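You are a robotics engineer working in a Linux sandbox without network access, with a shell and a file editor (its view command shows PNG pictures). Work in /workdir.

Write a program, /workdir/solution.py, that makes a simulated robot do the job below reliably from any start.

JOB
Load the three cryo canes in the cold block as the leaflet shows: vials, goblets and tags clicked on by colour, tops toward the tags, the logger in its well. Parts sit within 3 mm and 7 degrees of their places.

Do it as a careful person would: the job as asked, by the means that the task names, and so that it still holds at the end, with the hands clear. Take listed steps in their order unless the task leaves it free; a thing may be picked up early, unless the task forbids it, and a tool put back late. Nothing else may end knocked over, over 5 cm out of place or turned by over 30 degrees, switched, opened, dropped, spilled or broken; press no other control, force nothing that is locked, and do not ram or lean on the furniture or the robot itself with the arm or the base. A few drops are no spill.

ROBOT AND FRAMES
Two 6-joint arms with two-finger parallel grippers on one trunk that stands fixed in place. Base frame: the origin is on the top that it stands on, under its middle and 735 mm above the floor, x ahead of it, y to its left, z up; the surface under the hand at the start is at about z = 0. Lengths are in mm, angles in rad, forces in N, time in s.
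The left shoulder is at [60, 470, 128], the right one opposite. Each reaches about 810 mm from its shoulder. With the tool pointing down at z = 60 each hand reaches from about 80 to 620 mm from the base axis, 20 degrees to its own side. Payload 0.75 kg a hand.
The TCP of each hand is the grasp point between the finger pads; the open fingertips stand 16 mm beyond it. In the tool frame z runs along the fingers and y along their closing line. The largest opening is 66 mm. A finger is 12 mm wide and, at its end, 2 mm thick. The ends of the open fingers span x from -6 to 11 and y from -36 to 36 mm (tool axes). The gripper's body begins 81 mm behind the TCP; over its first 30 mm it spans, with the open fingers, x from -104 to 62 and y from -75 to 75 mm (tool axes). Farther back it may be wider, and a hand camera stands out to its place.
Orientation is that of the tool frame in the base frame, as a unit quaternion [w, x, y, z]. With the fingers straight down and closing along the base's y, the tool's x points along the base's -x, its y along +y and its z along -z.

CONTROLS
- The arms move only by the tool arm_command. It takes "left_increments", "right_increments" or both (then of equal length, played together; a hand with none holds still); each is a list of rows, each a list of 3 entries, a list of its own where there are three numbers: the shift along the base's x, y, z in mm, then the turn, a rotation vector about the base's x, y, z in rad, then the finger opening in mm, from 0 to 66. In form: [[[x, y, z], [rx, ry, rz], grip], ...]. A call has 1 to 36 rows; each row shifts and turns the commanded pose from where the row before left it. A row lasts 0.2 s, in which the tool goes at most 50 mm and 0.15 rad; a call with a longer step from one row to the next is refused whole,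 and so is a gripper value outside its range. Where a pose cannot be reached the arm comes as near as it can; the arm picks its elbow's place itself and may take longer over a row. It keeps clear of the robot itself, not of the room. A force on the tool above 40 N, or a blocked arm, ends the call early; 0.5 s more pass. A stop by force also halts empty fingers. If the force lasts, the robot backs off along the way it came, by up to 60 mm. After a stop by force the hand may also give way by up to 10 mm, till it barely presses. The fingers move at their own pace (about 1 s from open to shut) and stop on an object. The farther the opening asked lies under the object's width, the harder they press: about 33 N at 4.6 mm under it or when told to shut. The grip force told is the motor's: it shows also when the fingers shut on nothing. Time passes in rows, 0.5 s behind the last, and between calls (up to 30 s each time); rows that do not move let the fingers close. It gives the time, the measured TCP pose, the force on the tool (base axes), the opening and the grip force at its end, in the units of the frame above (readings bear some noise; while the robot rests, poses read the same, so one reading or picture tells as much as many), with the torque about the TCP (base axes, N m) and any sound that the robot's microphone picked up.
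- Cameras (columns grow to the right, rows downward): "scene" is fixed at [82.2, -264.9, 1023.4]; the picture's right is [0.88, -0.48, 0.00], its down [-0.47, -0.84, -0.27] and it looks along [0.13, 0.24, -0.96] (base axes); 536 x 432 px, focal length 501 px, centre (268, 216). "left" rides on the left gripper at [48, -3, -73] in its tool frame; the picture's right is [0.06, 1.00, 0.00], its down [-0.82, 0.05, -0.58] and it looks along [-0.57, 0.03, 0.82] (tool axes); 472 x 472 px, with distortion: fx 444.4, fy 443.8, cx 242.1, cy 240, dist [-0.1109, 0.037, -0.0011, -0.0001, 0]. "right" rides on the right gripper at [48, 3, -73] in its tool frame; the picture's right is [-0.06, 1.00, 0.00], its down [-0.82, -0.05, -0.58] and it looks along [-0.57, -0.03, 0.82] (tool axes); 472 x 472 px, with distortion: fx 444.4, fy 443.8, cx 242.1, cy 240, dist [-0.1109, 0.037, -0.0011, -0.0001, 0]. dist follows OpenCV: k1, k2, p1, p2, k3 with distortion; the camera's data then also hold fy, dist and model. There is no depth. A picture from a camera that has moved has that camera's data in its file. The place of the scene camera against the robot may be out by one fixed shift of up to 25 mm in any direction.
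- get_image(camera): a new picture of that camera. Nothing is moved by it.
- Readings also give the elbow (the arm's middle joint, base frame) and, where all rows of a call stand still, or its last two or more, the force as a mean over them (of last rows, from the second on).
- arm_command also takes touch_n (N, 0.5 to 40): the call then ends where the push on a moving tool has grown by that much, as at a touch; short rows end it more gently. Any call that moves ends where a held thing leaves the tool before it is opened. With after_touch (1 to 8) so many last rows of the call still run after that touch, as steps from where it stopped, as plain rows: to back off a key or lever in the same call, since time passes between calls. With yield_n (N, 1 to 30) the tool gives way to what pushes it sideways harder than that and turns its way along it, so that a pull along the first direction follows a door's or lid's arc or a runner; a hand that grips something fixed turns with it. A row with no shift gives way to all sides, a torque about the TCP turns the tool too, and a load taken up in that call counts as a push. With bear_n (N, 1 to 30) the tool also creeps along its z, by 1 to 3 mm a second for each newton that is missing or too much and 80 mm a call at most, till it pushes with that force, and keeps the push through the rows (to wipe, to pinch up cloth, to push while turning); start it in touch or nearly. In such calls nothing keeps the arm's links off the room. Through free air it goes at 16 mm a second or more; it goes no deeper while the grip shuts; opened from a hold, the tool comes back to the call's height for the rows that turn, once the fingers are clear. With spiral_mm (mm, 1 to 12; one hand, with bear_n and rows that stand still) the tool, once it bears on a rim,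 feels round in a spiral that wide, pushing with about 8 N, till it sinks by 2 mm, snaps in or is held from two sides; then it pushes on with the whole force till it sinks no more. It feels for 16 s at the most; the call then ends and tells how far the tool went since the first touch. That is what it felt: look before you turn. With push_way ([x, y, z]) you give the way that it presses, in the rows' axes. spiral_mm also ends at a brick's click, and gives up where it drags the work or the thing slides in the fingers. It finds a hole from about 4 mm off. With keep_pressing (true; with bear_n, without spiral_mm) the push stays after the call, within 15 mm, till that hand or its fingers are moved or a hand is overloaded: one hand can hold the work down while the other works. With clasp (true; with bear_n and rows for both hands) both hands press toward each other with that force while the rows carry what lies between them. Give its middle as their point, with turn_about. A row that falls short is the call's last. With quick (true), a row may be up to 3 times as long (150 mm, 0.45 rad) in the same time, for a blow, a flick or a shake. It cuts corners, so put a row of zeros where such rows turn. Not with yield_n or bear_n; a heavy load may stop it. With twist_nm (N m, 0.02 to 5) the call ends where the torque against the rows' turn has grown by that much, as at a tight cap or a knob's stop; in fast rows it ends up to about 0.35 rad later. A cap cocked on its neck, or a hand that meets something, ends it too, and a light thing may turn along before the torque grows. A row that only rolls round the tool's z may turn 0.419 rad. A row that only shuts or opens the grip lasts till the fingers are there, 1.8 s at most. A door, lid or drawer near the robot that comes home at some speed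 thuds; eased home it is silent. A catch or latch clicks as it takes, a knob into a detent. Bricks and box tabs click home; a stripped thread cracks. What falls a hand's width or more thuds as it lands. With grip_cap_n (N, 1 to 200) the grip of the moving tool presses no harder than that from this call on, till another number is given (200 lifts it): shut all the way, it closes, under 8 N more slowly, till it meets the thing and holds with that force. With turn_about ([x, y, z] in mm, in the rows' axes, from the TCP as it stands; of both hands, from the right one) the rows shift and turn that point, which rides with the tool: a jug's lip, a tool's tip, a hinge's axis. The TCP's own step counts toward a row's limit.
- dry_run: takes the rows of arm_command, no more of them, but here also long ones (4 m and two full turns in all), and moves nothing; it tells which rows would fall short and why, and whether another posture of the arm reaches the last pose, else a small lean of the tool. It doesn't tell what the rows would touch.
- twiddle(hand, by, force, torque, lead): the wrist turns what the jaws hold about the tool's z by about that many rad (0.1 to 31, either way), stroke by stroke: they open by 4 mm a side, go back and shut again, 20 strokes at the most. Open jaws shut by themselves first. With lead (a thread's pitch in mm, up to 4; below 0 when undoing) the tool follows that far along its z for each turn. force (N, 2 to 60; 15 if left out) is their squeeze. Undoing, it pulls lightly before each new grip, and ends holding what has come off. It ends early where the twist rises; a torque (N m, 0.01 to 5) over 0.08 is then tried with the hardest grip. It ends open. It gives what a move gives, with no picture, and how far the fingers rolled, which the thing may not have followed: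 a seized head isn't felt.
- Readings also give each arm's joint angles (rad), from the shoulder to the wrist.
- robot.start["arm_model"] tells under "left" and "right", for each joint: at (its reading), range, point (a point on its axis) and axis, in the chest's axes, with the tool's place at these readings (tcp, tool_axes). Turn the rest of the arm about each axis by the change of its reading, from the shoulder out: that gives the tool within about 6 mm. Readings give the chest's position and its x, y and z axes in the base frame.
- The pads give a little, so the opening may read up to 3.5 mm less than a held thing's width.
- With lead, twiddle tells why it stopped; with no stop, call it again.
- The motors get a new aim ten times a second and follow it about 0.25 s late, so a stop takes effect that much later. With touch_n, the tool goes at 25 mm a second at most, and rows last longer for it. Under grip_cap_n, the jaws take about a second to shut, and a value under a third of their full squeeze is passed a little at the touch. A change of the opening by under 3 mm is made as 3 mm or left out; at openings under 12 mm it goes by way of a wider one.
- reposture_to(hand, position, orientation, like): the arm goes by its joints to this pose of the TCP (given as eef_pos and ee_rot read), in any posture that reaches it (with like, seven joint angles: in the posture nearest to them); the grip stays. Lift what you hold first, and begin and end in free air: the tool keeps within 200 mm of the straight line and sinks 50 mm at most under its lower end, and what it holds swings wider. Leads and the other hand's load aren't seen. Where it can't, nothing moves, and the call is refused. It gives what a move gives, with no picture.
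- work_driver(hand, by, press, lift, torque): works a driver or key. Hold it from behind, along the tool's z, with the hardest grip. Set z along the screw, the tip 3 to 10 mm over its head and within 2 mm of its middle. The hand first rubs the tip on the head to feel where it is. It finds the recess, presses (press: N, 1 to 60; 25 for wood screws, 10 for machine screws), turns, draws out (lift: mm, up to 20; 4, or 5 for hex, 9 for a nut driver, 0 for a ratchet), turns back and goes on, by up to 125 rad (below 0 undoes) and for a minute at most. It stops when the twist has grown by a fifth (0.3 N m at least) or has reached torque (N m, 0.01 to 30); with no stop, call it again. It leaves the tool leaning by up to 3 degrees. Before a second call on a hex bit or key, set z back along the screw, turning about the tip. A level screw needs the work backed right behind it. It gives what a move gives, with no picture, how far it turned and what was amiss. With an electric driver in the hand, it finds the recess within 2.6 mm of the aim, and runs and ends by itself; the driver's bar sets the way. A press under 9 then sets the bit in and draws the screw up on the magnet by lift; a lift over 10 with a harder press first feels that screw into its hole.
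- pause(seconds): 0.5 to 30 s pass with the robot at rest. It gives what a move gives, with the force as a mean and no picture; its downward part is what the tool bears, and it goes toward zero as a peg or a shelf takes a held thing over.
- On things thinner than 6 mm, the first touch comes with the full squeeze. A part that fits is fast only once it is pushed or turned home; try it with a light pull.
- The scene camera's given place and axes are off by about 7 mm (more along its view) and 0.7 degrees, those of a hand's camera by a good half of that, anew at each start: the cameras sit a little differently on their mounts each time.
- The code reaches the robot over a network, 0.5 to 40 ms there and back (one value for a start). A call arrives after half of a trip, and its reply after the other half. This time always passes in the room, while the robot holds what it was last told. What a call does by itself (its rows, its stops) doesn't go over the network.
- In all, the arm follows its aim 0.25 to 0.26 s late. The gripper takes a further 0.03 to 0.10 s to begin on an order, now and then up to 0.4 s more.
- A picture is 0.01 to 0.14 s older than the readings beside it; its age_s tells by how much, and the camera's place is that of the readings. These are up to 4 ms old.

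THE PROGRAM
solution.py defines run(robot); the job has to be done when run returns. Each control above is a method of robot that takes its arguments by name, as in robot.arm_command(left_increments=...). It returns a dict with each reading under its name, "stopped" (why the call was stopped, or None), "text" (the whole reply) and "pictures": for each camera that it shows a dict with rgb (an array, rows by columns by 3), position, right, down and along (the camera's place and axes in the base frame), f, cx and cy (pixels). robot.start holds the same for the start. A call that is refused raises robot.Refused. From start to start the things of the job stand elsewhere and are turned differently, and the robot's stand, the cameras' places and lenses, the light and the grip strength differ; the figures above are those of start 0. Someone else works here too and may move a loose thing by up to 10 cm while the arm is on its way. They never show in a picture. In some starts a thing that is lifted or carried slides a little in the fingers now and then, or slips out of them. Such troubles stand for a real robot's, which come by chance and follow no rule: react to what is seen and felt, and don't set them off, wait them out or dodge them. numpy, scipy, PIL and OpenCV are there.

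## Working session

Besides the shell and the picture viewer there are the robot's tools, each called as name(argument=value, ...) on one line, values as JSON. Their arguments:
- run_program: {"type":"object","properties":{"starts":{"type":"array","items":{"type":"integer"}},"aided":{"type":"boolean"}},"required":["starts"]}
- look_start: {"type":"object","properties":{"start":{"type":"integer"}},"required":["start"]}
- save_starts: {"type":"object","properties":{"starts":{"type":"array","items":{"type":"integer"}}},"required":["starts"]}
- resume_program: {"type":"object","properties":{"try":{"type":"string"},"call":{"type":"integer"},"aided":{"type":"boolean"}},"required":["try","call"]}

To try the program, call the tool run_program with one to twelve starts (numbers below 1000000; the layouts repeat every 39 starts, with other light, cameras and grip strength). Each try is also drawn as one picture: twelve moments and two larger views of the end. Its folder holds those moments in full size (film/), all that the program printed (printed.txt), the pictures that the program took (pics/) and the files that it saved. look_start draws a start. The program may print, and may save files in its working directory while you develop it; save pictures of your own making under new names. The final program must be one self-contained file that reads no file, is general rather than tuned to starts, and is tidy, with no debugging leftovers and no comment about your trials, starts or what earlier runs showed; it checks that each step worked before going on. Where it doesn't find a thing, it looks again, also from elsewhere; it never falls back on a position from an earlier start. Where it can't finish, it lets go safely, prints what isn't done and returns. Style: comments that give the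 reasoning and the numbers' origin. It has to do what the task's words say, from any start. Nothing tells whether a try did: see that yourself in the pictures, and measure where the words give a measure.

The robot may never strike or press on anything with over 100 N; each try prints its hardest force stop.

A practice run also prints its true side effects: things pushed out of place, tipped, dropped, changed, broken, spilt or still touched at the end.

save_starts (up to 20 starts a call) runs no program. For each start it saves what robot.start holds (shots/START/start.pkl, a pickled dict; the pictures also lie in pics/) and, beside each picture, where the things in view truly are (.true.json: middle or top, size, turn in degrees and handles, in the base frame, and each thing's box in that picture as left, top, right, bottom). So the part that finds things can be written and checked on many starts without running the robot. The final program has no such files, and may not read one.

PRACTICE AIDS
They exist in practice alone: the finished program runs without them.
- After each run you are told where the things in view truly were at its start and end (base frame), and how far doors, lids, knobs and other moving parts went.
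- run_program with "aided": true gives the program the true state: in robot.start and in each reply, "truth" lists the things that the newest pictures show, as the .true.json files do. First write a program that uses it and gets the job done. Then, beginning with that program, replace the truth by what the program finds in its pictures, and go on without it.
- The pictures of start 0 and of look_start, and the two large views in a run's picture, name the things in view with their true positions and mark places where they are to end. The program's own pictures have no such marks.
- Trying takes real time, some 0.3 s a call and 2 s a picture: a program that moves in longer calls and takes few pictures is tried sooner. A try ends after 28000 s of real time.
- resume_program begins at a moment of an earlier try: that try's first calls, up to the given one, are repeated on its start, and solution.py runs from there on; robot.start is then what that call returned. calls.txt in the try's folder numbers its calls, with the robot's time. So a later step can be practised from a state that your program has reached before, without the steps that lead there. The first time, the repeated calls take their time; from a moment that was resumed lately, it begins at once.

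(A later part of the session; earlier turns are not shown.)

View /workdir/v/a.png

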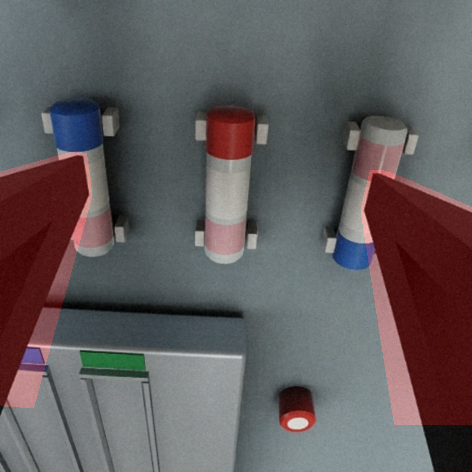

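```bash
cd /workdir && ls && wc -l src/*.py dev/*.py && cat src/10_head.py src/20_arm.py
```

```text
build.sh
dev
lib.py
mont.py
pics
runs
shots
solution.py
src
start0
util.py
v
    82 src/10_head.py
   293 src/20_arm.py
   244 src/30_model.py
   312 src/40_see.py
   208 src/50_find.py
    76 src/60_room.py
   137 src/70_bench.py
   267 src/80_job.py
    59 dev/ba.py
    61 dev/base.py
    35 dev/data.py
    33 dev/e1.py
    38 dev/e2.py
    45 dev/fing.py
    38 dev/kit.py
     5 dev/show.py
    16 dev/stub.py
    62 dev/survey.py
    11 dev/t1.py
    17 dev/t10.py
    22 dev/t11.py
    24 dev/t12.py
    46 dev/t13.py
     8 dev/t14.py
    12 dev/t15.py
    18 dev/t16.py
    10 dev/t2.py
    16 dev/t3.py
    21 dev/t4.py
    13 dev/t5.py
    15 dev/t6.py
    17 dev/t7.py
    12 dev/t8.py
    31 dev/t9.py
   210 dev/vis.py
    39 dev/wrap.py
    28 dev/x1.py
  2581 total
"""Load three cryo canes in the cold block as the leaflet shows.

All poses are 4 x 4 matrices in the kit's frame: z up from the table, the lanes along y with their
colour marks toward +y, x away from the robot. Lengths are in mm, angles in rad, forces in N.

The arms' readings are degrees off the truth, so every hand picture is matched against a model of
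the kit, and each match corrects a model of that arm's errors. The sizes of the kit and its parts
were measured by matching this model to hand pictures taken from many sides.
"""
import itertools

import cv2
import numpy as np
from scipy.linalg import block_diag
from scipy.ndimage import gaussian_filter1d, maximum_filter1d
from scipy.spatial.transform import Rotation


# ---------------------------------------------------------------- geometry

def rot_x(a):
    c, s = np.cos(a), np.sin(a)
    return np.array([[1.0, 0, 0], [0, c, -s], [0, s, c]])


def rot_y(a):
    c, s = np.cos(a), np.sin(a)
    return np.array([[c, 0, s], [0, 1.0, 0], [-s, 0, c]])


def rot_z(a):
    c, s = np.cos(a), np.sin(a)
    return np.array([[c, -s, 0], [s, c, 0], [0, 0, 1.0]])


def pose(place=(0, 0, 0), turn=None):
    T = np.eye(4)
    T[:3, 3] = place
    if turn is not None:
        T[:3, :3] = turn
    return T


def inverse(T):
    return pose(-T[:3, :3].T @ T[:3, 3], T[:3, :3].T)


def apply(T, points):
    return np.asarray(points, float) @ T[:3, :3].T + T[:3, 3]


def nudge(T, step):
    """T shifted by step[:3] and turned about its own origin by the rotation vector step[3:]."""
    return pose(T[:3, 3] + step[:3], cv2.Rodrigues(np.array(step[3:], float))[0] @ T[:3, :3])


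def gap(A, B):
    """The step that nudges B to A."""
    return np.r_[A[:3, 3] - B[:3, 3], Rotation.from_matrix(A[:3, :3] @ B[:3, :3].T).as_rotvec()]


def raised(T, height):
    return pose((0, 0, height)) @ T


def unit(v):
    return v / (np.linalg.norm(v, axis=-1, keepdims=True) + 1e-12)


def spread(mm, degrees):
    """Covariance of a pose step from standard deviations (one for all axes, or one each)."""
    return np.diag(np.r_[np.ones(3) * mm, np.ones(3) * np.radians(degrees)] ** 2)


def hand_turn(yaw, lean=0.0):
    """Fingers down, the camera looking along the heading yaw, the tips leaning that way by lean."""
    return rot_z(yaw) @ rot_y(np.pi - lean)


class Trouble(Exception):
    """A step did not work out; the caller looks again and retries."""


# ---------------------------------------------------------------- the arms

SIDES = {'left': -1.0, 'right': 1.0}
# Link lengths and joint ranges as robot.start["arm_model"] gives them.
UPPER_ARM = np.array([59.55, 0.0, 300.0])
FOREARM, HAND = 300.0, 199.7
LOWEST = np.array([-3.054, -1.815, 0.035, -3.054, -1.83, -3.054])
HIGHEST = np.array([3.054, 1.222, 3.107, 3.054, 2.199, 3.054])
# Planned postures stay clear of the stops, of the stretched elbow and of the straight wrist.
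PLAN_LOWEST = np.array([-1.6, -1.3, 0.55, -2.6, 0.2, -2.97])
PLAN_HIGHEST = np.array([1.9, 1.15, 2.85, 2.6, 2.12, 2.97])
# "The hand's pose" is always that of the point midway between the fingertips, with the tool's axes.
TIP = pose((3.6, 0, 16.2))
# Joint stiffness in N m per rad, from the force that a commanded overshoot makes on the block.
STIFFNESS = np.array([90.0, 500.0, 450.0, 22.0, 70.0, 22.0])
# A joint breaks loose and stops again within about this much of where it is sent.
JUDDER = np.array([2.4, 2.6, 3.0, 2.7, 3.6, 3.5]) * 1e-3


def shoulder(side):
    return np.array([60.0, -470.0 * side, 128.0])


def chain(side, q):
    """The TCP's pose, the joints' axes and a point on each, in the base frame."""
    turn = rot_z(side * q[0])
    upper = turn @ rot_y(q[1])
    fore = upper @ rot_y(q[2])
    roll = fore @ rot_z(side * q[3])
    tool = roll @ rot_y(q[4]) @ rot_z(side * q[5])
    root = shoulder(side)
    elbow = root + upper @ UPPER_ARM
    wrist = elbow + FOREARM * fore[:, 2]
    axes = np.array([side * turn[:, 2], turn[:, 1], turn[:, 1],
                     side * fore[:, 2], roll[:, 1], side * tool[:, 2]])
    points = np.array([root, root, elbow, wrist, wrist, wrist])
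    return pose(wrist + HAND * tool[:, 2], tool), axes, points


def joints_for(side, tcp):
    """The elbow-up posture for a pose of the TCP, or None if it is out of reach."""
    wrist = tcp[:3, 3] - HAND * tcp[:3, 2] - shoulder(side)
    upper, crank = np.linalg.norm(UPPER_ARM), np.arctan2(UPPER_ARM[0], UPPER_ARM[2])
    cosine = (wrist @ wrist - upper ** 2 - FOREARM ** 2) / (2 * upper * FOREARM)
    if abs(cosine) > 1:
        return None
    bend, heading = np.arccos(cosine), np.arctan2(wrist[1], wrist[0])
    lift = (np.arctan2(np.hypot(wrist[0], wrist[1]), wrist[2]) - crank
            - np.arctan2(FOREARM * np.sin(bend), upper + FOREARM * cosine))
    rest = (rot_z(heading) @ rot_y(lift + bend + crank)).T @ tcp[:3, :3]
    return np.array([side * heading, lift, bend + crank, side * np.arctan2(rest[1, 2], rest[0, 2]),
                     np.arccos(np.clip(rest[2, 2], -1, 1)), side * np.arctan2(rest[2, 1], -rest[2, 0])])


def jacobian(side, q, at=TIP):
    tcp, axes, points = chain(side, q)
    return np.r_[np.cross(axes, (tcp @ at)[:3, 3] - points).T, axes.T]


def weight_torques(side, q):
    """Rough torques of the arm's own weight (N m); only their trend with the posture matters."""
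    tcp, axes, points = chain(side, q)
    masses = np.array([points[2], points[3], points[3] + 110 * tcp[:3, 2]])
    newtons = np.array([[8, 7, 9]] * 2 + [[0, 7, 9]] + [[0, 0, 9]] * 3)
    levers = np.einsum('jm,jmc->jc', newtons, masses[None] - points[:, None]) / 1000
    return levers[:, 0] * axes[:, 1] - levers[:, 1] * axes[:, 0]


class Calibration:
    """Kalman filter for where each hand truly is in the kit's frame, given its joint readings.

    The state is the robot's pose and, for each arm, six groups of six: the error of its foot, the
    joints' offsets, gain errors and flex under weight, the error of the hand's seat, and a local
    rest that fades as the arm moves on.
    """
    USUAL = np.array([0.7, 0.2, 1.8, 0.0, 1.2, 0.0])
    LOCAL = spread(0.9, 0.25)
    FADE = 0.6  # joint travel over which the local rest is forgotten

    def __init__(self, base, doubt):
        self.base = base
        per_arm = block_diag(spread(1.5, 0.2), np.diag(np.array([10, 20, 25, 45, 45, 45]) ** 2 / 1e6),
                             np.eye(6) * 0.006 ** 2, np.diag(np.array([0, 1, 1.5, 3, 3, 0]) ** 2 / 1e6),
                             spread(1.5, 0.5), self.LOCAL)
        self.cov = block_diag(doubt, per_arm, per_arm)
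        self.state = np.zeros(len(self.cov))
        self.last_seen = {}

    @staticmethod
    def rows(side):
        return np.r_[0:6, np.arange(36) + (6 if side < 0 else 42)]

    def hand(self, side, q, state=None):
        state = self.state[self.rows(side)] if state is None else state
        robot, foot, offset, gain, flex, seat, local = state.reshape(7, 6)
        true_q = q + offset + gain * (q - self.USUAL) + flex * weight_torques(side, q)
        root = pose(shoulder(side))
        hand = nudge(root, foot) @ inverse(root) @ chain(side, true_q)[0] @ nudge(TIP, seat)
        return nudge(nudge(self.base, robot) @ hand, local)

    def expect(self, side, q, mount):
        """The camera's expected pose, its covariance, and its slope in the state."""
        local = self.rows(side)[-6:]
        keep = np.exp(-(np.linalg.norm((q - self.last_seen.get(side, q)) * [1, 1, 1, .4, .4, .3])
                        / self.FADE) ** 1.5)
        self.last_seen[side] = q.copy()
        self.state[local] *= keep
        self.cov[local] *= keep
        self.cov[:, local] *= keep
        self.cov[np.ix_(local, local)] += (1 - keep ** 2) * self.LOCAL + spread(0.25, 0.06)
        rows = self.rows(side)
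        camera = self.hand(side, q) @ mount
        slope = np.zeros((6, len(self.state)))
        for row, step in zip(rows, np.eye(len(rows)) * 1e-5):
            slope[:, row] = gap(self.hand(side, q, self.state[rows] + step) @ mount, camera) * 1e5
        return camera, slope @ self.cov @ slope.T, slope

    def correct(self, side, q, mount, slope, camera, cov):
        """Take over a camera pose and covariance that were fitted with expect()'s as the prior."""
        prior = slope @ self.cov @ slope.T
        gain = self.cov @ slope.T @ np.linalg.inv(prior)
        for _ in range(3):
            self.state += gain @ gap(camera, self.hand(side, q) @ mount)
        self.cov -= gain @ (prior - cov) @ gain.T
        self.cov = (self.cov + self.cov.T) / 2


class Arm:
    """One arm. The robot takes only steps of its commanded pose, so that pose is tracked here.

    A soft joint with friction rests behind its command: by its sag, plus or minus a dead band,
    depending on the way it last moved. Both grow with its load and are learned from each free move.
    """

    def __init__(self, robot, name):
        self.robot, self.name, self.side = robot, name, SIDES[name]
        self.calibration = None
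        self.mount = None
        self.grip = 66.0
        self.load = None  # the part in the fingers
        self.hold = None  # its pose in the hand's frame
        self.read(robot.start)
        self.command = self.q.copy()
        # Per joint, in mrad: constant, sag per N m, dead band, dead band per N m.
        self.lag_terms = np.array([[0, 0, 3, 0], [0, -2.2, 5.5, 1.1], [0, -1.7, 4.5, 0.8],
                                   [0, -8, 2.2, 0], [0, -8, 3.5, 0], [0, 0, 2.5, 0]], float)
        self.lag_cov = np.tile(np.diag([1.5, 0.7, 0.8, 0.25]) ** 2, (6, 1, 1))

    def read(self, reply):
        self.reply = reply
        q = np.delete(np.array(reply[self.name + '_joint angles'], float), 2)
        # The TCP's place is given more finely than the joint angles are, so let it refine them.
        J = jacobian(self.side, q, np.eye(4))[:3]
        miss = np.array(reply[self.name + '_eef_pos']) - chain(self.side, q)[0][:3, 3]
        self.q = q + J.T @ np.linalg.solve(J @ J.T + 2e4 * np.eye(3), miss)
        self.opening = float(reply[self.name + '_opening'])
        self.force = np.array(reply.get(self.name + '_mean force', reply[self.name + '_contact_force']))

    def hand(self, q=None):
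        return self.calibration.hand(self.side, self.q if q is None else q)

    def posture(self, hand):
        """The joint readings at which the hand truly has this pose, or None if there are none."""
        base = nudge(self.calibration.base, self.calibration.state[:6])
        tcp = inverse(base) @ hand @ inverse(TIP)
        for _ in range(3):
            q = joints_for(self.side, tcp)
            if q is None:
                return None
            tcp = tcp @ TIP @ inverse(self.hand(q)) @ hand @ inverse(TIP)
        q = joints_for(self.side, tcp)
        if q is None or np.any(q < LOWEST + 0.03) or np.any(q > HIGHEST - 0.03):
            return None
        return q

    def lag_basis(self, q, way):
        load = weight_torques(self.side, q)
        return np.c_[np.ones(6), load, way, way * np.abs(load)]

    def lag(self, q, way):
        return (self.lag_basis(q, way) * self.lag_terms).sum(1) / 1000

    def learn_lag(self, moved):
        basis = self.lag_basis(self.q, np.sign(moved))
        surprise = 1000 * (self.command - self.q - self.lag(self.q, np.sign(moved)))
        for j in np.flatnonzero((np.abs(moved) > 0.012) & (np.abs(surprise) < 20)):
            cov = self.lag_cov[j] + np.diag([0.15, 0.02, 0.05, 0.01]) ** 2
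            gain = cov @ basis[j] / (basis[j] @ cov @ basis[j] + (1000 * JUDDER[j]) ** 2)
            self.lag_terms[j] += gain * surprise[j]
            self.lag_cov[j] = cov - np.outer(gain, basis[j] @ cov)

    def anchor(self, q):
        """Make the commanded pose known: this control sets it outright."""
        tcp = chain(self.side, q)[0]
        turn = np.roll(Rotation.from_matrix(tcp[:3, :3]).as_quat(), 1)
        self.read(self.robot.reposture_to(hand=self.name, position=tcp[:3, 3].tolist(),
                                          orientation=turn.tolist(), like=np.insert(q, 2, 0).tolist()))
        self.command = q.copy()

    def send(self, commands, rest=0):
        """Step the command through these postures, one row each unless a row would be too long."""
        rows, last = [], self.command
        for command in commands:
            command = np.clip(command, LOWEST + 0.005, HIGHEST - 0.005)
            for count in itertools.count(1):
                tcps = [chain(self.side, last + (command - last) * k / count)[0] for k in range(count + 1)]
                steps = np.array([gap(b, a) for a, b in zip(tcps, tcps[1:])])
                if (np.linalg.norm(steps.reshape(-1, 2, 3), axis=2) < [45, 0.145]).all():
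                    break
            rows += [[step[:3].tolist(), step[3:].tolist(), self.grip] for step in steps]
            last = command
        rows += [[[0, 0, 0], [0, 0, 0], self.grip]] * rest
        for first in range(0, len(rows), 36):
            self.read(self.robot.arm_command(**{self.name + '_increments': rows[first:first + 36]}))
            if self.reply['stopped']:
                # After a stop the robot takes the measured pose as the commanded one.
                self.command = self.q.copy()
                raise Trouble(f'the {self.name} arm was stopped: {self.reply["stopped"]}')
        self.command = last

    def follow(self, postures, rest=0):
        """Move through these joint readings, with each joint commanded ahead by its lag."""
        q, command, commands, moved = self.q, self.command, [], np.zeros(6)
        for goal in postures:
            moving = np.abs(goal - q) > 1e-3
            way = np.sign(goal - q)
            if not commands:
                # Take up most of the dead bands first, so that all joints start together.
                ready = q + self.lag(q, 0.6 * way)
                commands.append(np.where(moving & (way * (ready - command) > 0), ready, command))
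            command = np.where(moving, goal + self.lag(goal, way), command)
            moved = np.where(moving, goal - q + moved * (np.sign(moved) == way), moved)
            q = np.where(moving, goal, q)
            commands.append(command)
        self.send(commands, rest)
        return moved

    def slide(self, goal, step=12.0, free=True, rest=0):
        """Move the hand to goal along a straight line, about step mm a row."""
        start = self.hand()
        way = gap(goal, start)
        count = int(max(np.linalg.norm(way[:3]) / step, np.linalg.norm(way[3:]) / 0.1)) + 1
        postures = [self.posture(nudge(start, way * (k + 1) / count)) for k in range(count)]
        if any(q is None for q in postures):
            raise Trouble(f'out of the {self.name} arm\'s reach')
        moved = self.follow(postures, rest)
        if free:
            self.learn_lag(moved)

    def settle(self, goal, points, within, tries=10, height=0.2):
        """Trim the pose till these points of the hand's frame are within so many mm of their aims.

        Their height counts only by the given share. Every joint that moves adds its judder, so
        only those are moved that are worth it.
        """
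        weights = np.tile([1, 1, height], len(points)) / np.sqrt(len(points))
        for attempt in range(tries + 1):
            here = apply(self.hand(), points)
            error = np.r_[weights * (apply(goal, points) - here).ravel(), 12 * gap(goal, self.hand())[3:]]
            if np.linalg.norm(error) < within or attempt == tries:
                return np.linalg.norm(error)
            turn = self.calibration.base[:3, :3]
            J = np.r_[weights[:, None] * np.concatenate([turn @ jacobian(self.side, self.q, TIP @ pose(point))[:3]
                                                         for point in points]),
                      12 * turn @ jacobian(self.side, self.q)[3:]]
            best = np.inf
            for chosen in itertools.product((0, 1), repeat=6):
                if any(chosen):
                    part = J * chosen
                    trial = np.linalg.solve(part.T @ part + 1000 * np.eye(6), part.T @ error)
                    cost = np.sum((error - J @ trial) ** 2) + 0.5 * np.sum((part * JUDDER) ** 2) + 1000 * trial @ trial
                    if cost < best:
                        best, step = cost, trial
            way = np.sign(step)
            # A joint that stuck short of its aim is pushed on by at least what it still lacks.
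            push = np.maximum(way * (self.q + step + self.lag(self.q, way) - self.command), np.abs(step))
            self.send([self.command + way * push])

        self.grip = float(opening)
        self.send([], rest=1)

    def bear(self, goal, newtons):
        """Command the hand to goal and as far beyond as presses straight down with that force."""
        q = self.posture(goal)
        if q is None:
            raise Trouble(f'out of the {self.name} arm\'s reach')
        beyond = jacobian(self.side, q)[2] * -newtons / 1000 / STIFFNESS
        way = np.clip((q + beyond - self.q) / 0.004, -1, 1)
        command = q + beyond + self.lag(q, way)
        self.send([(self.command + command) / 2, command], rest=3)
```

```bash
cd /workdir && cat src/60_room.py src/70_bench.py
```

```text
# ---------------------------------------------------------------- room for the hand

def finger_points(opening):
    """Points on the fingers, which are wedges: the slopes are those of their edges in the pictures."""
    back = np.array([0, 2, 4, 7, 10, 13, 17, 22, 28, 36, 46, 58, 72, 88.0])[:, None, None]
    xs = -5 - 0.365 * back + np.linspace(0, 1, 5)[:, None] * (10 + 0.565 * back)
    ys = np.minimum(opening / 2 + np.array([0, 0.5, 1]) * (2.2 + 0.43 * back), 75)
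    one = np.stack(np.broadcast_arrays(xs, ys, -back), -1).reshape(-1, 3)
    return np.r_[one, one * [1, -1, 1]]


# The gripper's body as the task gives it, kept as wide up to the wrist, and the camera on it.
BODY_POINTS = np.array([*itertools.product(np.linspace(-108, 59, 9), np.linspace(-75, 75, 8), (-97, -127, -160)),
                        *itertools.product((-50, 50), (-50, 50), (-200, -250)),
                        *itertools.product((30, 64), (-22, 0, 22), (-76, -97))], float)


def clearance(points, bodies, enough=30.0):
    """The least distance of the points from the table and the bodies, up to enough."""
    least = min(points[:, 2].min(), enough)
    for body in bodies:
        local = apply(inverse(body.pose), points)
        near = ((local > body.shape.bounds[0] - least) & (local < body.shape.bounds[1] + least)).all(1)
        if near.any():
            least = min(least, body.shape.distance(local[near]).min())
        if least < 0:
            break
    return least


def comfortable(q):
    return q is not None and (q > PLAN_LOWEST).all() and (q < PLAN_HIGHEST).all()



def outline_points(part):
    """Points over a part's surface, in its own frame."""
    return part.shape.edges(np.array([300.0, 0, 0]))[::3, :3]


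def robot_feet(base):
    """The arms' feet and the pole between them, as the scene pictures show them."""
    rods = [rod('black', 42, 0, 900)]
    for side in SIDES.values():
        rods += [rod('black', 105, 0, 25, *shoulder(side)[:2]), rod('black', 60, 0, 190, *shoulder(side)[:2])]
    return Body(Shape(rods=rods), base)


# ---------------------------------------------------------------- ways to hold a part

def twins(part, at):
    """The poses that are as good as this one, and that leave the part's y axis level."""
    if part.kind == 'cane':
        return [at]
    step = 20 if abs(at[2, 2]) > 0.7 else 180
    return [at @ pose(turn=rot_z(roll)) for roll in np.radians(np.arange(0, 360, step))]


def rolled_like(part, at, like):
    """The pose at, rolled about a round part's axis to come nearest to the pose like."""
    y = at[:3, :3].T @ like[:3, 1]
    return at if part.kind == 'cane' else at @ pose(turn=rot_z(np.arctan2(-y[0], y[1])))


def grips(part):
    """Poses of the hand in the part's frame, each with a cost."""
    if part.kind == 'cane':
        # The lane's rims leave no room beside the strip, so a cane is held by a pair of prongs.
        prongs = [x + a * GOBLET_PRONGS for x in GOBLET_SEATS for a in (-1, 1)] if part.colour == 'green' else \
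                 [x + a * VIAL_PRONGS for x in VIAL_SEATS for a in (-1, 1)]
        return [(pose((x, 0, 5.5 + 5 * abs(np.sin(lean))), hand_turn(yaw, lean)), abs(x) / 25)
                for x in prongs if abs(x) < 45 for yaw in (0, np.pi) for lean in np.radians(range(-24, 25, 8))]
    middle, reach = {'vial': (0, 18), 'goblet': (0, 33), 'tag': (0, 0), 'logger': (9, 9)}[part.kind]
    return [(pose((0, 0, middle + shift), hand_turn(0, lean)) @ pose((0, 0, 3)), abs(shift) / 9)
            for shift in range(-reach, reach + 1, 3) for lean in np.radians(np.arange(-180, 180, 7.5))]


# ---------------------------------------------------------------- what lies where

class Seat:
    """Where a part is to end: a pose in the kit's frame, or in the frame of another seat's part."""

    def __init__(self, kind, colour, at, on=None):
        self.kind, self.colour, self.at, self.on = kind, colour, at, on
        self.part = None

    def __str__(self):
        return str(Part(self.kind, self.colour, self.at))

    @property
    def pose(self):
        return self.at if self.on is None else self.on.part.pose @ self.at


def leaflet_steps():
    """The seats, in the leaflet's order."""
    canes = {colour: Seat('cane', colour, pose((x, LANE_Y, BLOCK_TOP), rot_z(np.pi / 2)))
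             for colour, x in LANES.items()}
    tubes = [Seat(kind, colour, pose((x, 0, STRIP + TUBE_RADIUS), rot_y(np.pi / 2)), canes[colour])
             for kind, colour, xs in (('vial', 'red', VIAL_SEATS), ('vial', 'blue', VIAL_SEATS),
                                      ('goblet', 'green', GOBLET_SEATS)) for x in xs]
    tags = [Seat('tag', colour, pose((STUD_X, 0, STRIP + 7)), cane) for colour, cane in canes.items()]
    return [*canes.values(), *tubes, *tags, Seat('logger', 'yellow', pose((*WELL, BLOCK_TOP + 23)))]


CELLS = np.array([(x, y, MAT_TOP) for x in range(60, 601, 20) for y in range(-560, 561, 20)], float)


class Bench:
    """The parts known so far. Every hand picture brings them and the arms' calibration up to date."""

    def __init__(self, robot, calibration):
        self.robot, self.calibration = robot, calibration
        self.parts = racked_canes()
        self.unseen = np.ones(len(CELLS), bool)

    def bodies(self, without=None):
        return [KIT, LEAFLET] + [part for part in self.parts if part is not without]

    def obstacles(self, without=None):
        return self.bodies(without) + [robot_feet(nudge(self.calibration.base, self.calibration.state[:6]))]

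    def loose(self, kind, colour):
        return [part for part in self.parts if (part.kind, part.colour, part.seat) == (kind, colour, None)]

    def look(self, arm, focus=None):
        """Take a hand picture and learn from it; returns it, with located set if the kit was matched."""
        picture = Picture(self.robot.get_image(camera=arm.name)['pictures'][arm.name])
        expected, doubt, slope = self.calibration.expect(arm.side, arm.q, arm.mount)
        picture.pose = expected.copy()
        self.mask(picture, arm)
        steady = [KIT] + [part for part in self.parts if part.seat or part.grain == np.inf]
        picture.located = False
        for boldness in (1, 1, 4):
            picture.pose = expected.copy()
            match = Match(picture, self.with_load(arm, picture), steady, {picture: boldness * doubt})
            if match.score > 0.55 and match.count > 25:
                self.calibration.correct(arm.side, arm.q, arm.mount, slope, picture.pose, match.cov[picture])
                picture.located = True
                break
        else:
            picture.pose = expected
        bodies = self.with_load(arm, picture)
        picture.sort_hues(bodies)
        if arm.load:
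            self.fit_load(picture, arm, bodies)
        if picture.located or np.trace(doubt[:3, :3]) < 50:
            self.update(picture, arm, focus)
        return picture

    def with_load(self, arm, picture):
        if not arm.load:
            return self.bodies()
        arm.load.pose = picture.pose @ inverse(arm.mount) @ arm.hold
        return self.bodies() + [arm.load]

    def mask(self, picture, arm):
        """Hide the robot in the picture, but not the logger, which is as black."""
        picture.hide_robot()
        for body in self.with_load(arm, picture)[2:]:
            if body.kind == 'logger' and (body.pose[:3, 3] - picture.pose[:3, 3]) @ picture.pose[:3, 2] > 50:
                picture.hidden &= ~picture.cover(apply(body.pose, outline_points(body)), 14)
        for finger in np.split(finger_points(arm.opening), 2):
            picture.hidden |= picture.cover(apply(picture.pose @ inverse(arm.mount), finger[finger[:, 2] > -50]), 3)

    def fit_load(self, picture, arm, bodies):
        """Measure how the part sits in the fingers. They centre it, but it can slide and pitch between them."""
        hand, load = picture.pose @ inverse(arm.mount), arm.load
        turn = np.kron(np.eye(2), hand[:3, :3])
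        for boldness in (1, 9):
            doubt = spread((2 * boldness ** 0.5, 0.4, 1.5 * boldness ** 0.5), (1.0, 2.5 * boldness ** 0.5, 1.0))
            load.pose = hand @ arm.hold
            for share in (1, 0.3):
                match = Match(picture, bodies, [load], {load: share * turn @ doubt @ turn.T})
            picture.load_score = match.score * (weigh(picture, bodies, load)[1] > 0.5)
            if picture.load_score > 0.55:
                arm.hold = inverse(hand) @ rolled_like(load, load.pose, hand @ arm.hold)
                break
        load.pose = hand @ arm.hold

    def update(self, picture, arm, focus):
        """Refit or forget the loose parts in view, and add the ones that are new."""
        load = [arm.load] if arm.load else []
        for part in [part for part in self.parts if not part.seat]:
            grain, bodies = picture.grain(part.pose[:3, 3]), self.bodies() + load
            if grain > COARSEST or (part.pose[:3, 3] - picture.pose[:3, 3]) @ picture.pose[:3, 2] < 40:
                continue
            _, agree, in_view = weigh(picture, bodies, part)
            if in_view > {'cane': 0.25, 'goblet': 0.4}.get(part.kind, 0.6):
                if part is focus or agree < 0.7 or grain < 0.7 * part.grain:
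                    edges = fit(picture, bodies, part)
                    if edges < 0.25 or weigh(picture, bodies, part)[1] < 0.5:
                        self.forget(part)
        for part in find_parts(picture, self.bodies() + load, COARSEST):
            alike = [other for other in self.parts + load if other.shape is part.shape]
            stale = [other for other in alike if not other.seat and other not in load]
            if len(alike) >= STOCK[part.kind, part.colour]:
                if not stale:
                    continue
                # One too many: the nearest of its kind must have been moved here.
                self.parts.remove(min(stale, key=lambda other: np.linalg.norm(other.pose[:3, 3] - part.pose[:3, 3])))
            self.parts.append(part)
        around = CELLS[:, None] + 22 * np.array([[1, 0, 0], [-1, 0, 0], [0, 1, 0], [0, -1, 0], [0, 0, 1]])
        offsets = CELLS - picture.pose[:3, 3]
        self.unseen &= ~(picture.shows(picture.project(around)).all(1) & (unit(offsets) @ picture.pose[:3, 2] > 0.75)
                         & (np.linalg.norm(offsets, axis=1) < 0.9 * COARSEST * picture.focal[0]))

    def forget(self, part):
        """The part is no longer where it was, so what lies round there has to be looked at anew."""
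        if part in self.parts:
            self.parts.remove(part)
        self.unseen |= np.linalg.norm(CELLS[:, :2] - part.pose[:2, 3], axis=1) < 160
```

```bash
cd /workdir && cat src/80_job.py dev/x1.py dev/wrap.py
```

```text
# ---------------------------------------------------------------- the job

CARRY = 64.0  # the lowest point of hand and load travels above the standing logger, the tallest part
SUPPLY = {'cane': (325, -225), 'vial': (314, 290), 'goblet': (325, -340), 'tag': (400, 130), 'logger': (410, -90)}
# Height over its seat at which a part cannot yet touch: that of rim, prongs, stud or well, and 2.5 mm.
ENTRY = {'cane': 5.5, 'vial': 10.5, 'goblet': 10.5, 'tag': 10.5, 'logger': 14.0}


class Plan:
    """An arm, its grip and opening, and the part's poses at which it is taken and put down."""

    def __init__(self, cost, arm, grip, opening, start, end):
        self.cost, self.arm, self.grip, self.opening, self.start, self.end = cost, arm, grip, opening, start, end


class Job:
    def __init__(self, robot):
        self.robot = robot
        self.arms = [Arm(robot, name) for name in SIDES]
        self.seats = leaflet_steps()
        self.bench, self.busy = None, None

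    # -------- getting ready

    def prepare(self):
        for arm in self.arms:
            picture = Picture(self.robot.start['pictures'][arm.name])
            arm.mount = find_mount(picture, chain(arm.side, arm.q)[0], arm.opening)[1]
        for arm in self.arms:
            arm.anchor(self.parking(arm))
        scene = Picture(self.robot.get_image(camera='scene')['pictures']['scene'])
        scene.hide_robot()
        score, kit = find_kit(scene)
        calibration = Calibration(inverse(kit), spread((14, 14, 2), (0.15, 0.15, 0.7)))
        self.bench = Bench(self.robot, calibration)
        for arm in self.arms:
            arm.calibration = calibration
        # Each arm first sees its end of the block from well above, which brings it to about 1 mm.
        for arm, y in zip(self.arms, (160, -160)):
            for x in (260, 380):
                self.view(np.array([x, y, MAT_TOP]), [arm])

    @staticmethod
    def parking(arm):
        return joints_for(arm.side, pose((300, shoulder(arm.side)[1], 230), hand_turn(0)))

    # -------- moving about

    def hull(self, arm, opening=None):
        """Points of the hand and its load, in the hand's frame."""
        points = [finger_points(arm.opening if opening is None else opening), BODY_POINTS]
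        return np.concatenate(points + ([apply(arm.hold, outline_points(arm.load))] if arm.load else []))

    def lifted(self, arm, hand, level=CARRY):
        """The hand's pose raised so that nothing of it is lower than that level."""
        return raised(hand, max(0.0, level - apply(hand, self.hull(arm))[:, 2].min()))

    def route(self, arm, goal):
        """Postures that lead to the goal and keep clear of everything, or None."""
        start, end, hull, obstacles = arm.hand(), arm.posture(goal), self.hull(arm), self.bench.obstacles()
        if end is None:
            return None
        count = int(max(np.linalg.norm(gap(goal, start)[:3]) / 35, np.abs(end - arm.q).max() / 0.11)) + 2
        shares = (1 - np.cos(np.linspace(0, np.pi, int(1.3 * count) + 1)[1:])) / 2
        root = apply(arm.calibration.base, shoulder(arm.side))
        for rise, tuck in ((0, 0), (25, 0), (0, 50), (50, 50), (50, 120), (120, 120)):
            postures = []
            for share in shares:
                hand = arm.hand(arm.q + share * (end - arm.q))
                bow = np.sin(np.pi * share)
                hand[2, 3] = start[2, 3] + share * (goal[2, 3] - start[2, 3])
                hand = raised(self.lifted(arm, hand), rise * bow)
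                hand[:2, 3] += tuck * bow * unit(root[:2] - hand[:2, 3])
                postures.append(arm.posture(hand))
                if postures[-1] is None or clearance(apply(hand, hull), obstacles, 20) < 4 + 8 * bow:
                    break
            else:
                return postures
        return None

    def travel(self, arm, goal):
        """Rise to the carrying height and go to a pose at least as high; the other arm makes way first."""
        if self.busy not in (None, arm):
            self.park(self.busy)
        self.busy = arm
        self.rise(arm)
        postures = self.route(arm, goal)
        if postures is None:
            raise Trouble(f'no free way for the {arm.name} arm')
        arm.follow(postures)

    def rise(self, arm):
        above = self.lifted(arm, arm.hand())
        if above[2, 3] > arm.hand()[2, 3] + 3:
            arm.slide(above)

    def park(self, arm):
        self.travel(arm, arm.hand(self.parking(arm)))
        self.busy = None

    # -------- searching

    def view(self, point, arms, distance=290.0):
        """Look at a point from as nearly above as one of the arms can; returns whether one could."""
        for arm in sorted(arms, key=lambda arm: np.linalg.norm(apply(arm.calibration.base, shoulder(arm.side)) - point)):
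            away = point - apply(arm.calibration.base, shoulder(arm.side))
            for lean, turn in itertools.product((-25, -12, 0, 15, 30), (0, 40, -40, 90, -90, 150, -150)):
                hand = pose(turn=hand_turn(np.arctan2(away[1], away[0]) + np.radians(turn), np.radians(lean)))
                camera = hand @ arm.mount
                hand[:3, 3] = point - camera[:3, 3] - distance * camera[:3, 2]
                if (comfortable(arm.posture(hand))
                        and clearance(apply(hand, self.hull(arm, 66)), self.bench.obstacles()) > 25):
                    arm.grip = 66.0
                    self.travel(arm, hand)
                    self.bench.look(arm)
                    return True
        return False

    def search(self, kind, colour, near):
        """Look over the bench, outward from near, till a loose part of this kind is known."""
        distances = np.linalg.norm(CELLS[:, :2] - near, axis=1)
        for sweep in range(2):
            while self.bench.unseen.any() and not self.bench.loose(kind, colour):
                wanted = self.bench.unseen * np.exp(-distances / 80)
                apart = np.linalg.norm(CELLS[:, None] - CELLS[self.bench.unseen], axis=2)
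                point = CELLS[((apart < 75) @ wanted[self.bench.unseen] * self.bench.unseen).argmax()]
                self.view(point, self.arms, (290.0, 230.0)[sweep])
                self.bench.unseen &= np.linalg.norm(CELLS - point, axis=1) > 45
            if self.bench.loose(kind, colour):
                return
            self.bench.unseen[:] = True
        raise Trouble('it was not found')

    # -------- planning

    def pose_cost(self, arm, hand, openings, obstacles):
        """Cost of a hand's pose at a part, and the best of the openings there; inf if it won't do."""
        postures = [arm.posture(hand), arm.posture(raised(hand, max(20.0, CARRY + 15 - hand[2, 3])))]
        if not all(comfortable(q) for q in postures):
            return np.inf, None
        tight = max(np.maximum(0, 1 - np.minimum(q - PLAN_LOWEST, PLAN_HIGHEST - q) / 0.3).sum() for q in postures)
        if min(clearance(apply(raised(hand, up), BODY_POINTS), obstacles) for up in (0, 40)) < 8:
            return np.inf, None
        best = np.inf, None
        for extra, opening in openings:
            points = apply(hand, finger_points(opening))
            if clearance(points, obstacles, 3) > 0.3:
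                # With the fingers a little higher, what counts is the room beside them, not that under them.
                room = min(clearance(points + [0, 0, up], obstacles, 4) for up in (1.5, 15))
                best = min(best, (tight + extra + 0.35 * (4 - room) ** 2, opening), key=lambda b: b[0])
        return best

    def plan(self, part, goals, arms):
        """The cheapest way for one of the arms to take the part to one of the goals, or None."""
        width, obstacles = 2 * part.radius, self.bench.obstacles(part)
        wide = [(0, width + 13), (0.5, width + 9), (1.5, width + 6)]

        def lean_cost(hand):
            return (np.degrees(np.arccos(np.clip(-hand[2, 2], -1, 1))) / 16) ** 2

        def best_twin(arm, poses, grip, openings):
            root = apply(arm.calibration.base, shoulder(arm.side))
            options = []
            for at in poses:
                hand = at @ grip
                if hand[2, 2] < -0.6:
                    # Of equals, take the one in which the camera looks away from the shoulder.
                    facing = unit(hand[:2, 3] - root[:2]) @ hand[:2, 0]
                    options.append((lean_cost(hand) + 0.15 * (1 + facing), at))
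            best = np.inf, None, None
            for floor, at in sorted(options, key=lambda option: option[0]):
                if floor < best[0]:
                    cost, opening = self.pose_cost(arm, at @ grip, openings, obstacles)
                    best = min(best, (floor + cost, at, opening), key=lambda b: b[0])
            return best

        starts, ends = twins(part, part.pose), [at for goal in goals for at in twins(part, goal)]
        ranked = []
        for grip, cost in grips(part):
            leans = [min(lean_cost(at @ grip) for at in poses[:2] + poses[-2:]) for poses in (starts, ends)]
            if max(leans) < 11:
                ranked.append((cost + sum(leans), cost, grip))
        best = None
        for floor, cost, grip in sorted(ranked, key=lambda r: r[0]):
            for arm in arms:
                if best is None or floor < best.cost:
                    take, start, opening = best_twin(arm, starts, grip, wide)
                    if take < np.inf:
                        put, end, _ = best_twin(arm, ends, grip, [(0, width + 2)])
                        total = cost + take + put + 0.3 * (arm is not self.busy)
                        if total < (best.cost if best else np.inf):
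                            best = Plan(total, arm, grip, opening, start, end)
        return best

    # -------- taking a part and putting it down

    def take(self, part, plan):
        arm = plan.arm

        def aim():
            if part not in self.bench.parts:
                raise Trouble('it is no longer where it was')
            start = rolled_like(part, part.pose, plan.start)
            if np.linalg.norm(gap(start, plan.start) * [1, 1, 1, 25, 25, 25]) > 8:
                raise Trouble('it lies otherwise than it seemed')
            return start @ plan.grip

        arm.set_grip(plan.opening)
        arm.slide(raised(aim(), 16))
        self.bench.look(arm, part)
        hand = aim()
        jaws = np.array([[-8, 0, 0], [8, 0, 0.0]])
        arm.slide(raised(hand, 9))
        arm.settle(raised(hand, 9), jaws, 1.3)
        arm.slide(hand, step=5)
        arm.settle(hand, jaws, 2.2, tries=3, height=1.6)
        arm.set_grip(0)
        if abs(arm.opening - (2 * part.radius - 1.5)) > 3.5:
            raise Trouble('the fingers did not close on it')
        self.bench.parts.remove(part)
        # The fingers push the part to their middle and turn it square to them.
        hold = inverse(arm.hand()) @ hand @ inverse(plan.grip)
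        arm.load, arm.hold = part, pose(hold[:3, 3] * [1, 0, 1], inverse(plan.grip)[:3, :3])
        arm.slide(raised(arm.hand(), 14), step=5)

    def approach(self, part, goals, arms):
        """Go over the part and look at it, till the plan for it holds still."""
        for _ in range(4):
            plan = self.plan(part, goals, arms)
            if plan is None:
                return None
            hand = plan.start @ plan.grip
            above = self.lifted(plan.arm, hand)
            if part.grain < 0.5 and np.linalg.norm(gap(above, plan.arm.hand()) * [1, 1, 0.3, 40, 40, 40]) < 10:
                return plan
            plan.arm.grip = 66.0
            self.travel(plan.arm, above)
            self.bench.look(plan.arm, part)
            if part not in self.bench.parts:
                raise Trouble('it is no longer where it was')
        raise Trouble('it could not be made out')

    def carry(self, arm, goal):
        """Bring the load to just over its goal, and trim it there by sight."""
        part = arm.load
        axis = np.eye(3)[part.long_axis]
        ends = [axis * end for end in part.shape.bounds[:, part.long_axis]]
        marks = ends[:1] if abs(goal[2, part.long_axis]) > 0.7 else ends
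        self.travel(arm, self.lifted(arm, goal @ inverse(arm.hold)))
        self.bench.look(arm)
        arm.slide(raised(goal @ inverse(arm.hold), ENTRY[part.kind] + 1), step=8)
        for _ in range(2):
            self.bench.look(arm)
            arm.settle(raised(goal @ inverse(arm.hold), ENTRY[part.kind]), apply(arm.hold, marks), 0.8)

    def let_go(self, arm):
        part = arm.load
        part.pose, part.grain = arm.hand() @ arm.hold, 1.0
        arm.load = None
        self.bench.parts.append(part)
        arm.set_grip(2 * part.radius + 6)
        arm.slide(raised(arm.hand(), 15), step=6, free=False)
        self.rise(arm)
        arm.set_grip(66)
        return part

def truth(robot_reply, part, dy):
    c=[(np.linalg.norm(np.array(x['centre'])-[0,dy,0]-part.pose[:3,3]),x) for x in robot_reply.get('truth') or [] if x['name'].split()[-1]==part.kind]
    if not c: return None
    x=min(c,key=lambda t:t[0])[1]; return np.array(x['centre'])-[0,dy,0], x['yaw'], x['tilt'], x['foot_top_z']
def work(robot):
    job=Job(robot); job.prepare(); dy=round(-job.bench.calibration.base[1,3]/50)*50
    for k in TODO:
        seat=job.seats[k]
        job.search(seat.kind,seat.colour,SUPPLY[seat.kind])
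        part=min(job.bench.loose(seat.kind,seat.colour),key=lambda p:np.linalg.norm(p.pose[:2,3]-[314,250]))
        plan=job.approach(part,[seat.pose],job.arms); arm=plan.arm
        say('==',seat,arm.name,round(plan.cost,1),plan.grip[:3,3],plan.opening)
        job.take(part,plan); say('opening',arm.opening)
        goal=rolled_like(part,seat.pose,plan.end); job.carry(arm,goal)
        hand=goal@inverse(arm.hold); arm.slide(hand,step=3,free=False,rest=2)
        for f in (0,)+FORCES[seat.kind]:
            if f: arm.bear(hand,f)
            txt=arm.reply['text']; F=arm.force; d=gap(arm.hand(),hand)
            job.bench.look(arm)
            say('  f',f,'F',F,'hand',d[:3],'part',gap(part.pose,goal)*[1,1,1,57,57,57],truth(LASTPIC[0],part,dy),[(k,v) for k,v in arm.reply.items() if 'sound' in k or 'hear' in k], [l for l in txt.split('\n') if 'lick' in l or 'ound' in l])
        job.let_go(arm); job.bench.look(arm,part)
        say('  end',gap(rolled_like(part,part.pose,goal),goal)*[1,1,1,57,57,57],part in job.bench.parts,truth(LASTPIC[0],part,dy))
        if part not in job.bench.parts: job.bench.parts.append(part)
        part.seat=seat; seat.part=part
        if seat.kind!='cane': part.pose=seat.pose
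TODO=[0,2,3,4,13,15,18]
FORCES={'cane':(4,),'vial':(8,16,26),'goblet':(8,16,26),'tag':(8,16,26),'logger':(5,)}

import pickle, time, traceback, sys
np.set_printoptions(precision=1, suppress=True, linewidth=250)
LOG = []; LASTPIC = [None]; NOTES = open('notes.txt', 'w'); CALLS = [0]; CLOCK = [0]
def say(*a): print(CALLS[0], *a, file=NOTES, flush=True)
class Recorder:
    def __init__(s, robot): s.robot = robot; s.start = robot.start; s.Refused = robot.Refused
    def __getattr__(s, name):
        def call(**k):
            r = getattr(s.robot, name)(**k); CALLS[0] += 1; CLOCK[0] = r.get('clock', CLOCK[0])
            e = {a: b for a, b in r.items() if a != 'pictures'}
            if name == 'get_image': LASTPIC[0] = e
            LOG.append(dict(kind='call', name=name, args=k, r=e, n=CALLS[0]))
            if r.get('stopped'): say('   STOPPED', r['stopped'], '|', r['text'][:400].replace('\n', ' '))
            return r
        return call
_look = Bench.look
def look(self, arm, focus=None):
    before = arm.hand(); known = list(self.parts); p = _look(self, arm, focus)
    LOG.append(dict(kind='look', name=arm.name, pose=p.pose, score=float(p.located), q=arm.q, mount=arm.mount, opening=arm.opening, n=CALLS[0],
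                    parts=[(x.kind, x.colour, x.pose.copy(), bool(x.seat)) for x in self.parts], load=arm.load and (arm.load.kind, arm.load.colour, arm.load.pose.copy())))
    say('      look', len([e for e in LOG if e['kind'] == 'look']) - 1, arm.name[0], arm.hand()[:3, 3].round(), '' if p.located else 'UNLOCATED', gap(arm.hand(), before)[:3],
        *(['hold', round(p.load_score, 2), arm.hold[:3, 3], np.degrees(np.arcsin(arm.hold[:3, arm.load.long_axis]))] if arm.load else []),
        *['+%s%s' % (x, x.pose[:3, 3].round()) for x in self.parts if x not in known], *['-%s%s' % (x, x.pose[:3, 3].round()) for x in known if x not in self.parts])
    return p
Bench.look = look
_settle = Arm.settle
def settle(self, *a, **k):
    n = CALLS[0]; e = _settle(self, *a, **k)
    if CALLS[0] > n: say('      settle', CALLS[0] - n, round(e, 1), gap(self.hand(), a[0])[:3])
    return e
Arm.settle = settle
_work = work if 'work' in globals() else run
def run(robot):
    t = time.time(); c = time.process_time()
    try: _work(Recorder(robot))
    except Exception: traceback.print_exc(file=NOTES); print(traceback.format_exc()[-300:])
    finally:
        NOTES.flush(); pickle.dump(LOG, open('log.pkl', 'wb')); print('real', round(time.time() - t), 'cpu', round(time.process_time() - c), 'calls', CALLS[0], 'clock', round(CLOCK[0]))
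```

run_program(starts=[1], aided=true)

```text
start 1: the program ran to its end; ended at 236 s after 164 calls; force stops 0; side effects: none; picture: runs/011_start1/film.png
truly, at the start (base frame, mm): red cane middle [325.0, -225.0, 22.0], turned 180.0 degrees; blue cane middle [325.0, -265.0, 22.0], turned 180.0 degrees; green cane middle [325.0, -185.0, 22.0], turned 180.0 degrees; temperature logger middle [456.0, -85.0, 31.0], turned -12.0 degrees; red vial middle [176.0, 268.0, 14.0], turned 76.0 degrees; red vial middle [272.0, 315.0, 14.0], turned 90.0 degrees; red vial middle [314.0, 235.0, 14.0], turned -90.0 degrees; red vial middle [338.0, 344.0, 14.0], turned 2.0 degrees; red vial middle [398.0, 315.0, 14.0], turned -90.0 degrees; blue vial middle [223.0, 360.0, 14.0], turned 165.0 degrees; blue vial middle [272.0, 235.0, 14.0], turned -90.0 degrees; blue vial middle [288.0, 396.0, 14.0], turned -153.0 degrees; blue vial middle [356.0, 235.0, 14.0], turned 90.0 degrees; blue vial middle [402.0, 204.0, 14.0], turned 25.0 degrees; straw goblet middle [397.0, -315.0, 14.0], turned 180.0 degrees; red tag middle [349.0, 127.0, 15.0], turned 42.0 degrees
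truly, at the end (base frame, mm): red cane middle [205.0, 19.0, 36.0], turned -90.0 degrees; blue cane middle [325.0, -265.0, 22.0], turned 180.0 degrees; green cane middle [277.0, 19.0, 36.0], turned -90.0 degrees; temperature logger middle [456.0, -85.0, 31.0], turned -12.0 degrees; red vial middle [204.0, 65.0, 38.0], turned -90.0 degrees; red vial middle [272.0, 315.0, 14.0], turned 90.0 degrees; red vial middle [205.0, 117.0, 38.0], turned -90.0 degrees; red vial middle [338.0, 344.0, 14.0], turned 2.0 degrees; red vial middle [398.0, 315.0, 14.0], turned -90.0 degrees; blue vial middle [223.0, 360.0, 14.0], turned 165.0 degrees; blue vial middle [272.0, 235.0, 14.0], turned -90.0 degrees; blue vial middle [287.0, 396.0, 14.0], turned -153.0 degrees; blue vial middle [356.0, 235.0, 14.0], turned 90.0 degrees; blue vial middle [401.0, 204.0, 14.0], turned 25.0 degrees; straw goblet middle [245.0, -369.0, 13.0], turned 95.0 degrees; straw goblet middle [277.0, 79.0, 38.0], turned -90.0 degrees
rk(Recorder(robot))
         ~~~~~^^^^^^^^^^^^^^^^^
  File "solution.py", line 1631, in work
    plan=job.approach(part,[seat.pose],job.arms); arm=plan.arm
  File "solution.py", line 1594, in approach
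    raise Trouble('it is no longer where it was')
<run_path>.Trouble: it is no longer where it was

real 289 cpu 38 calls 164 clock 236
```

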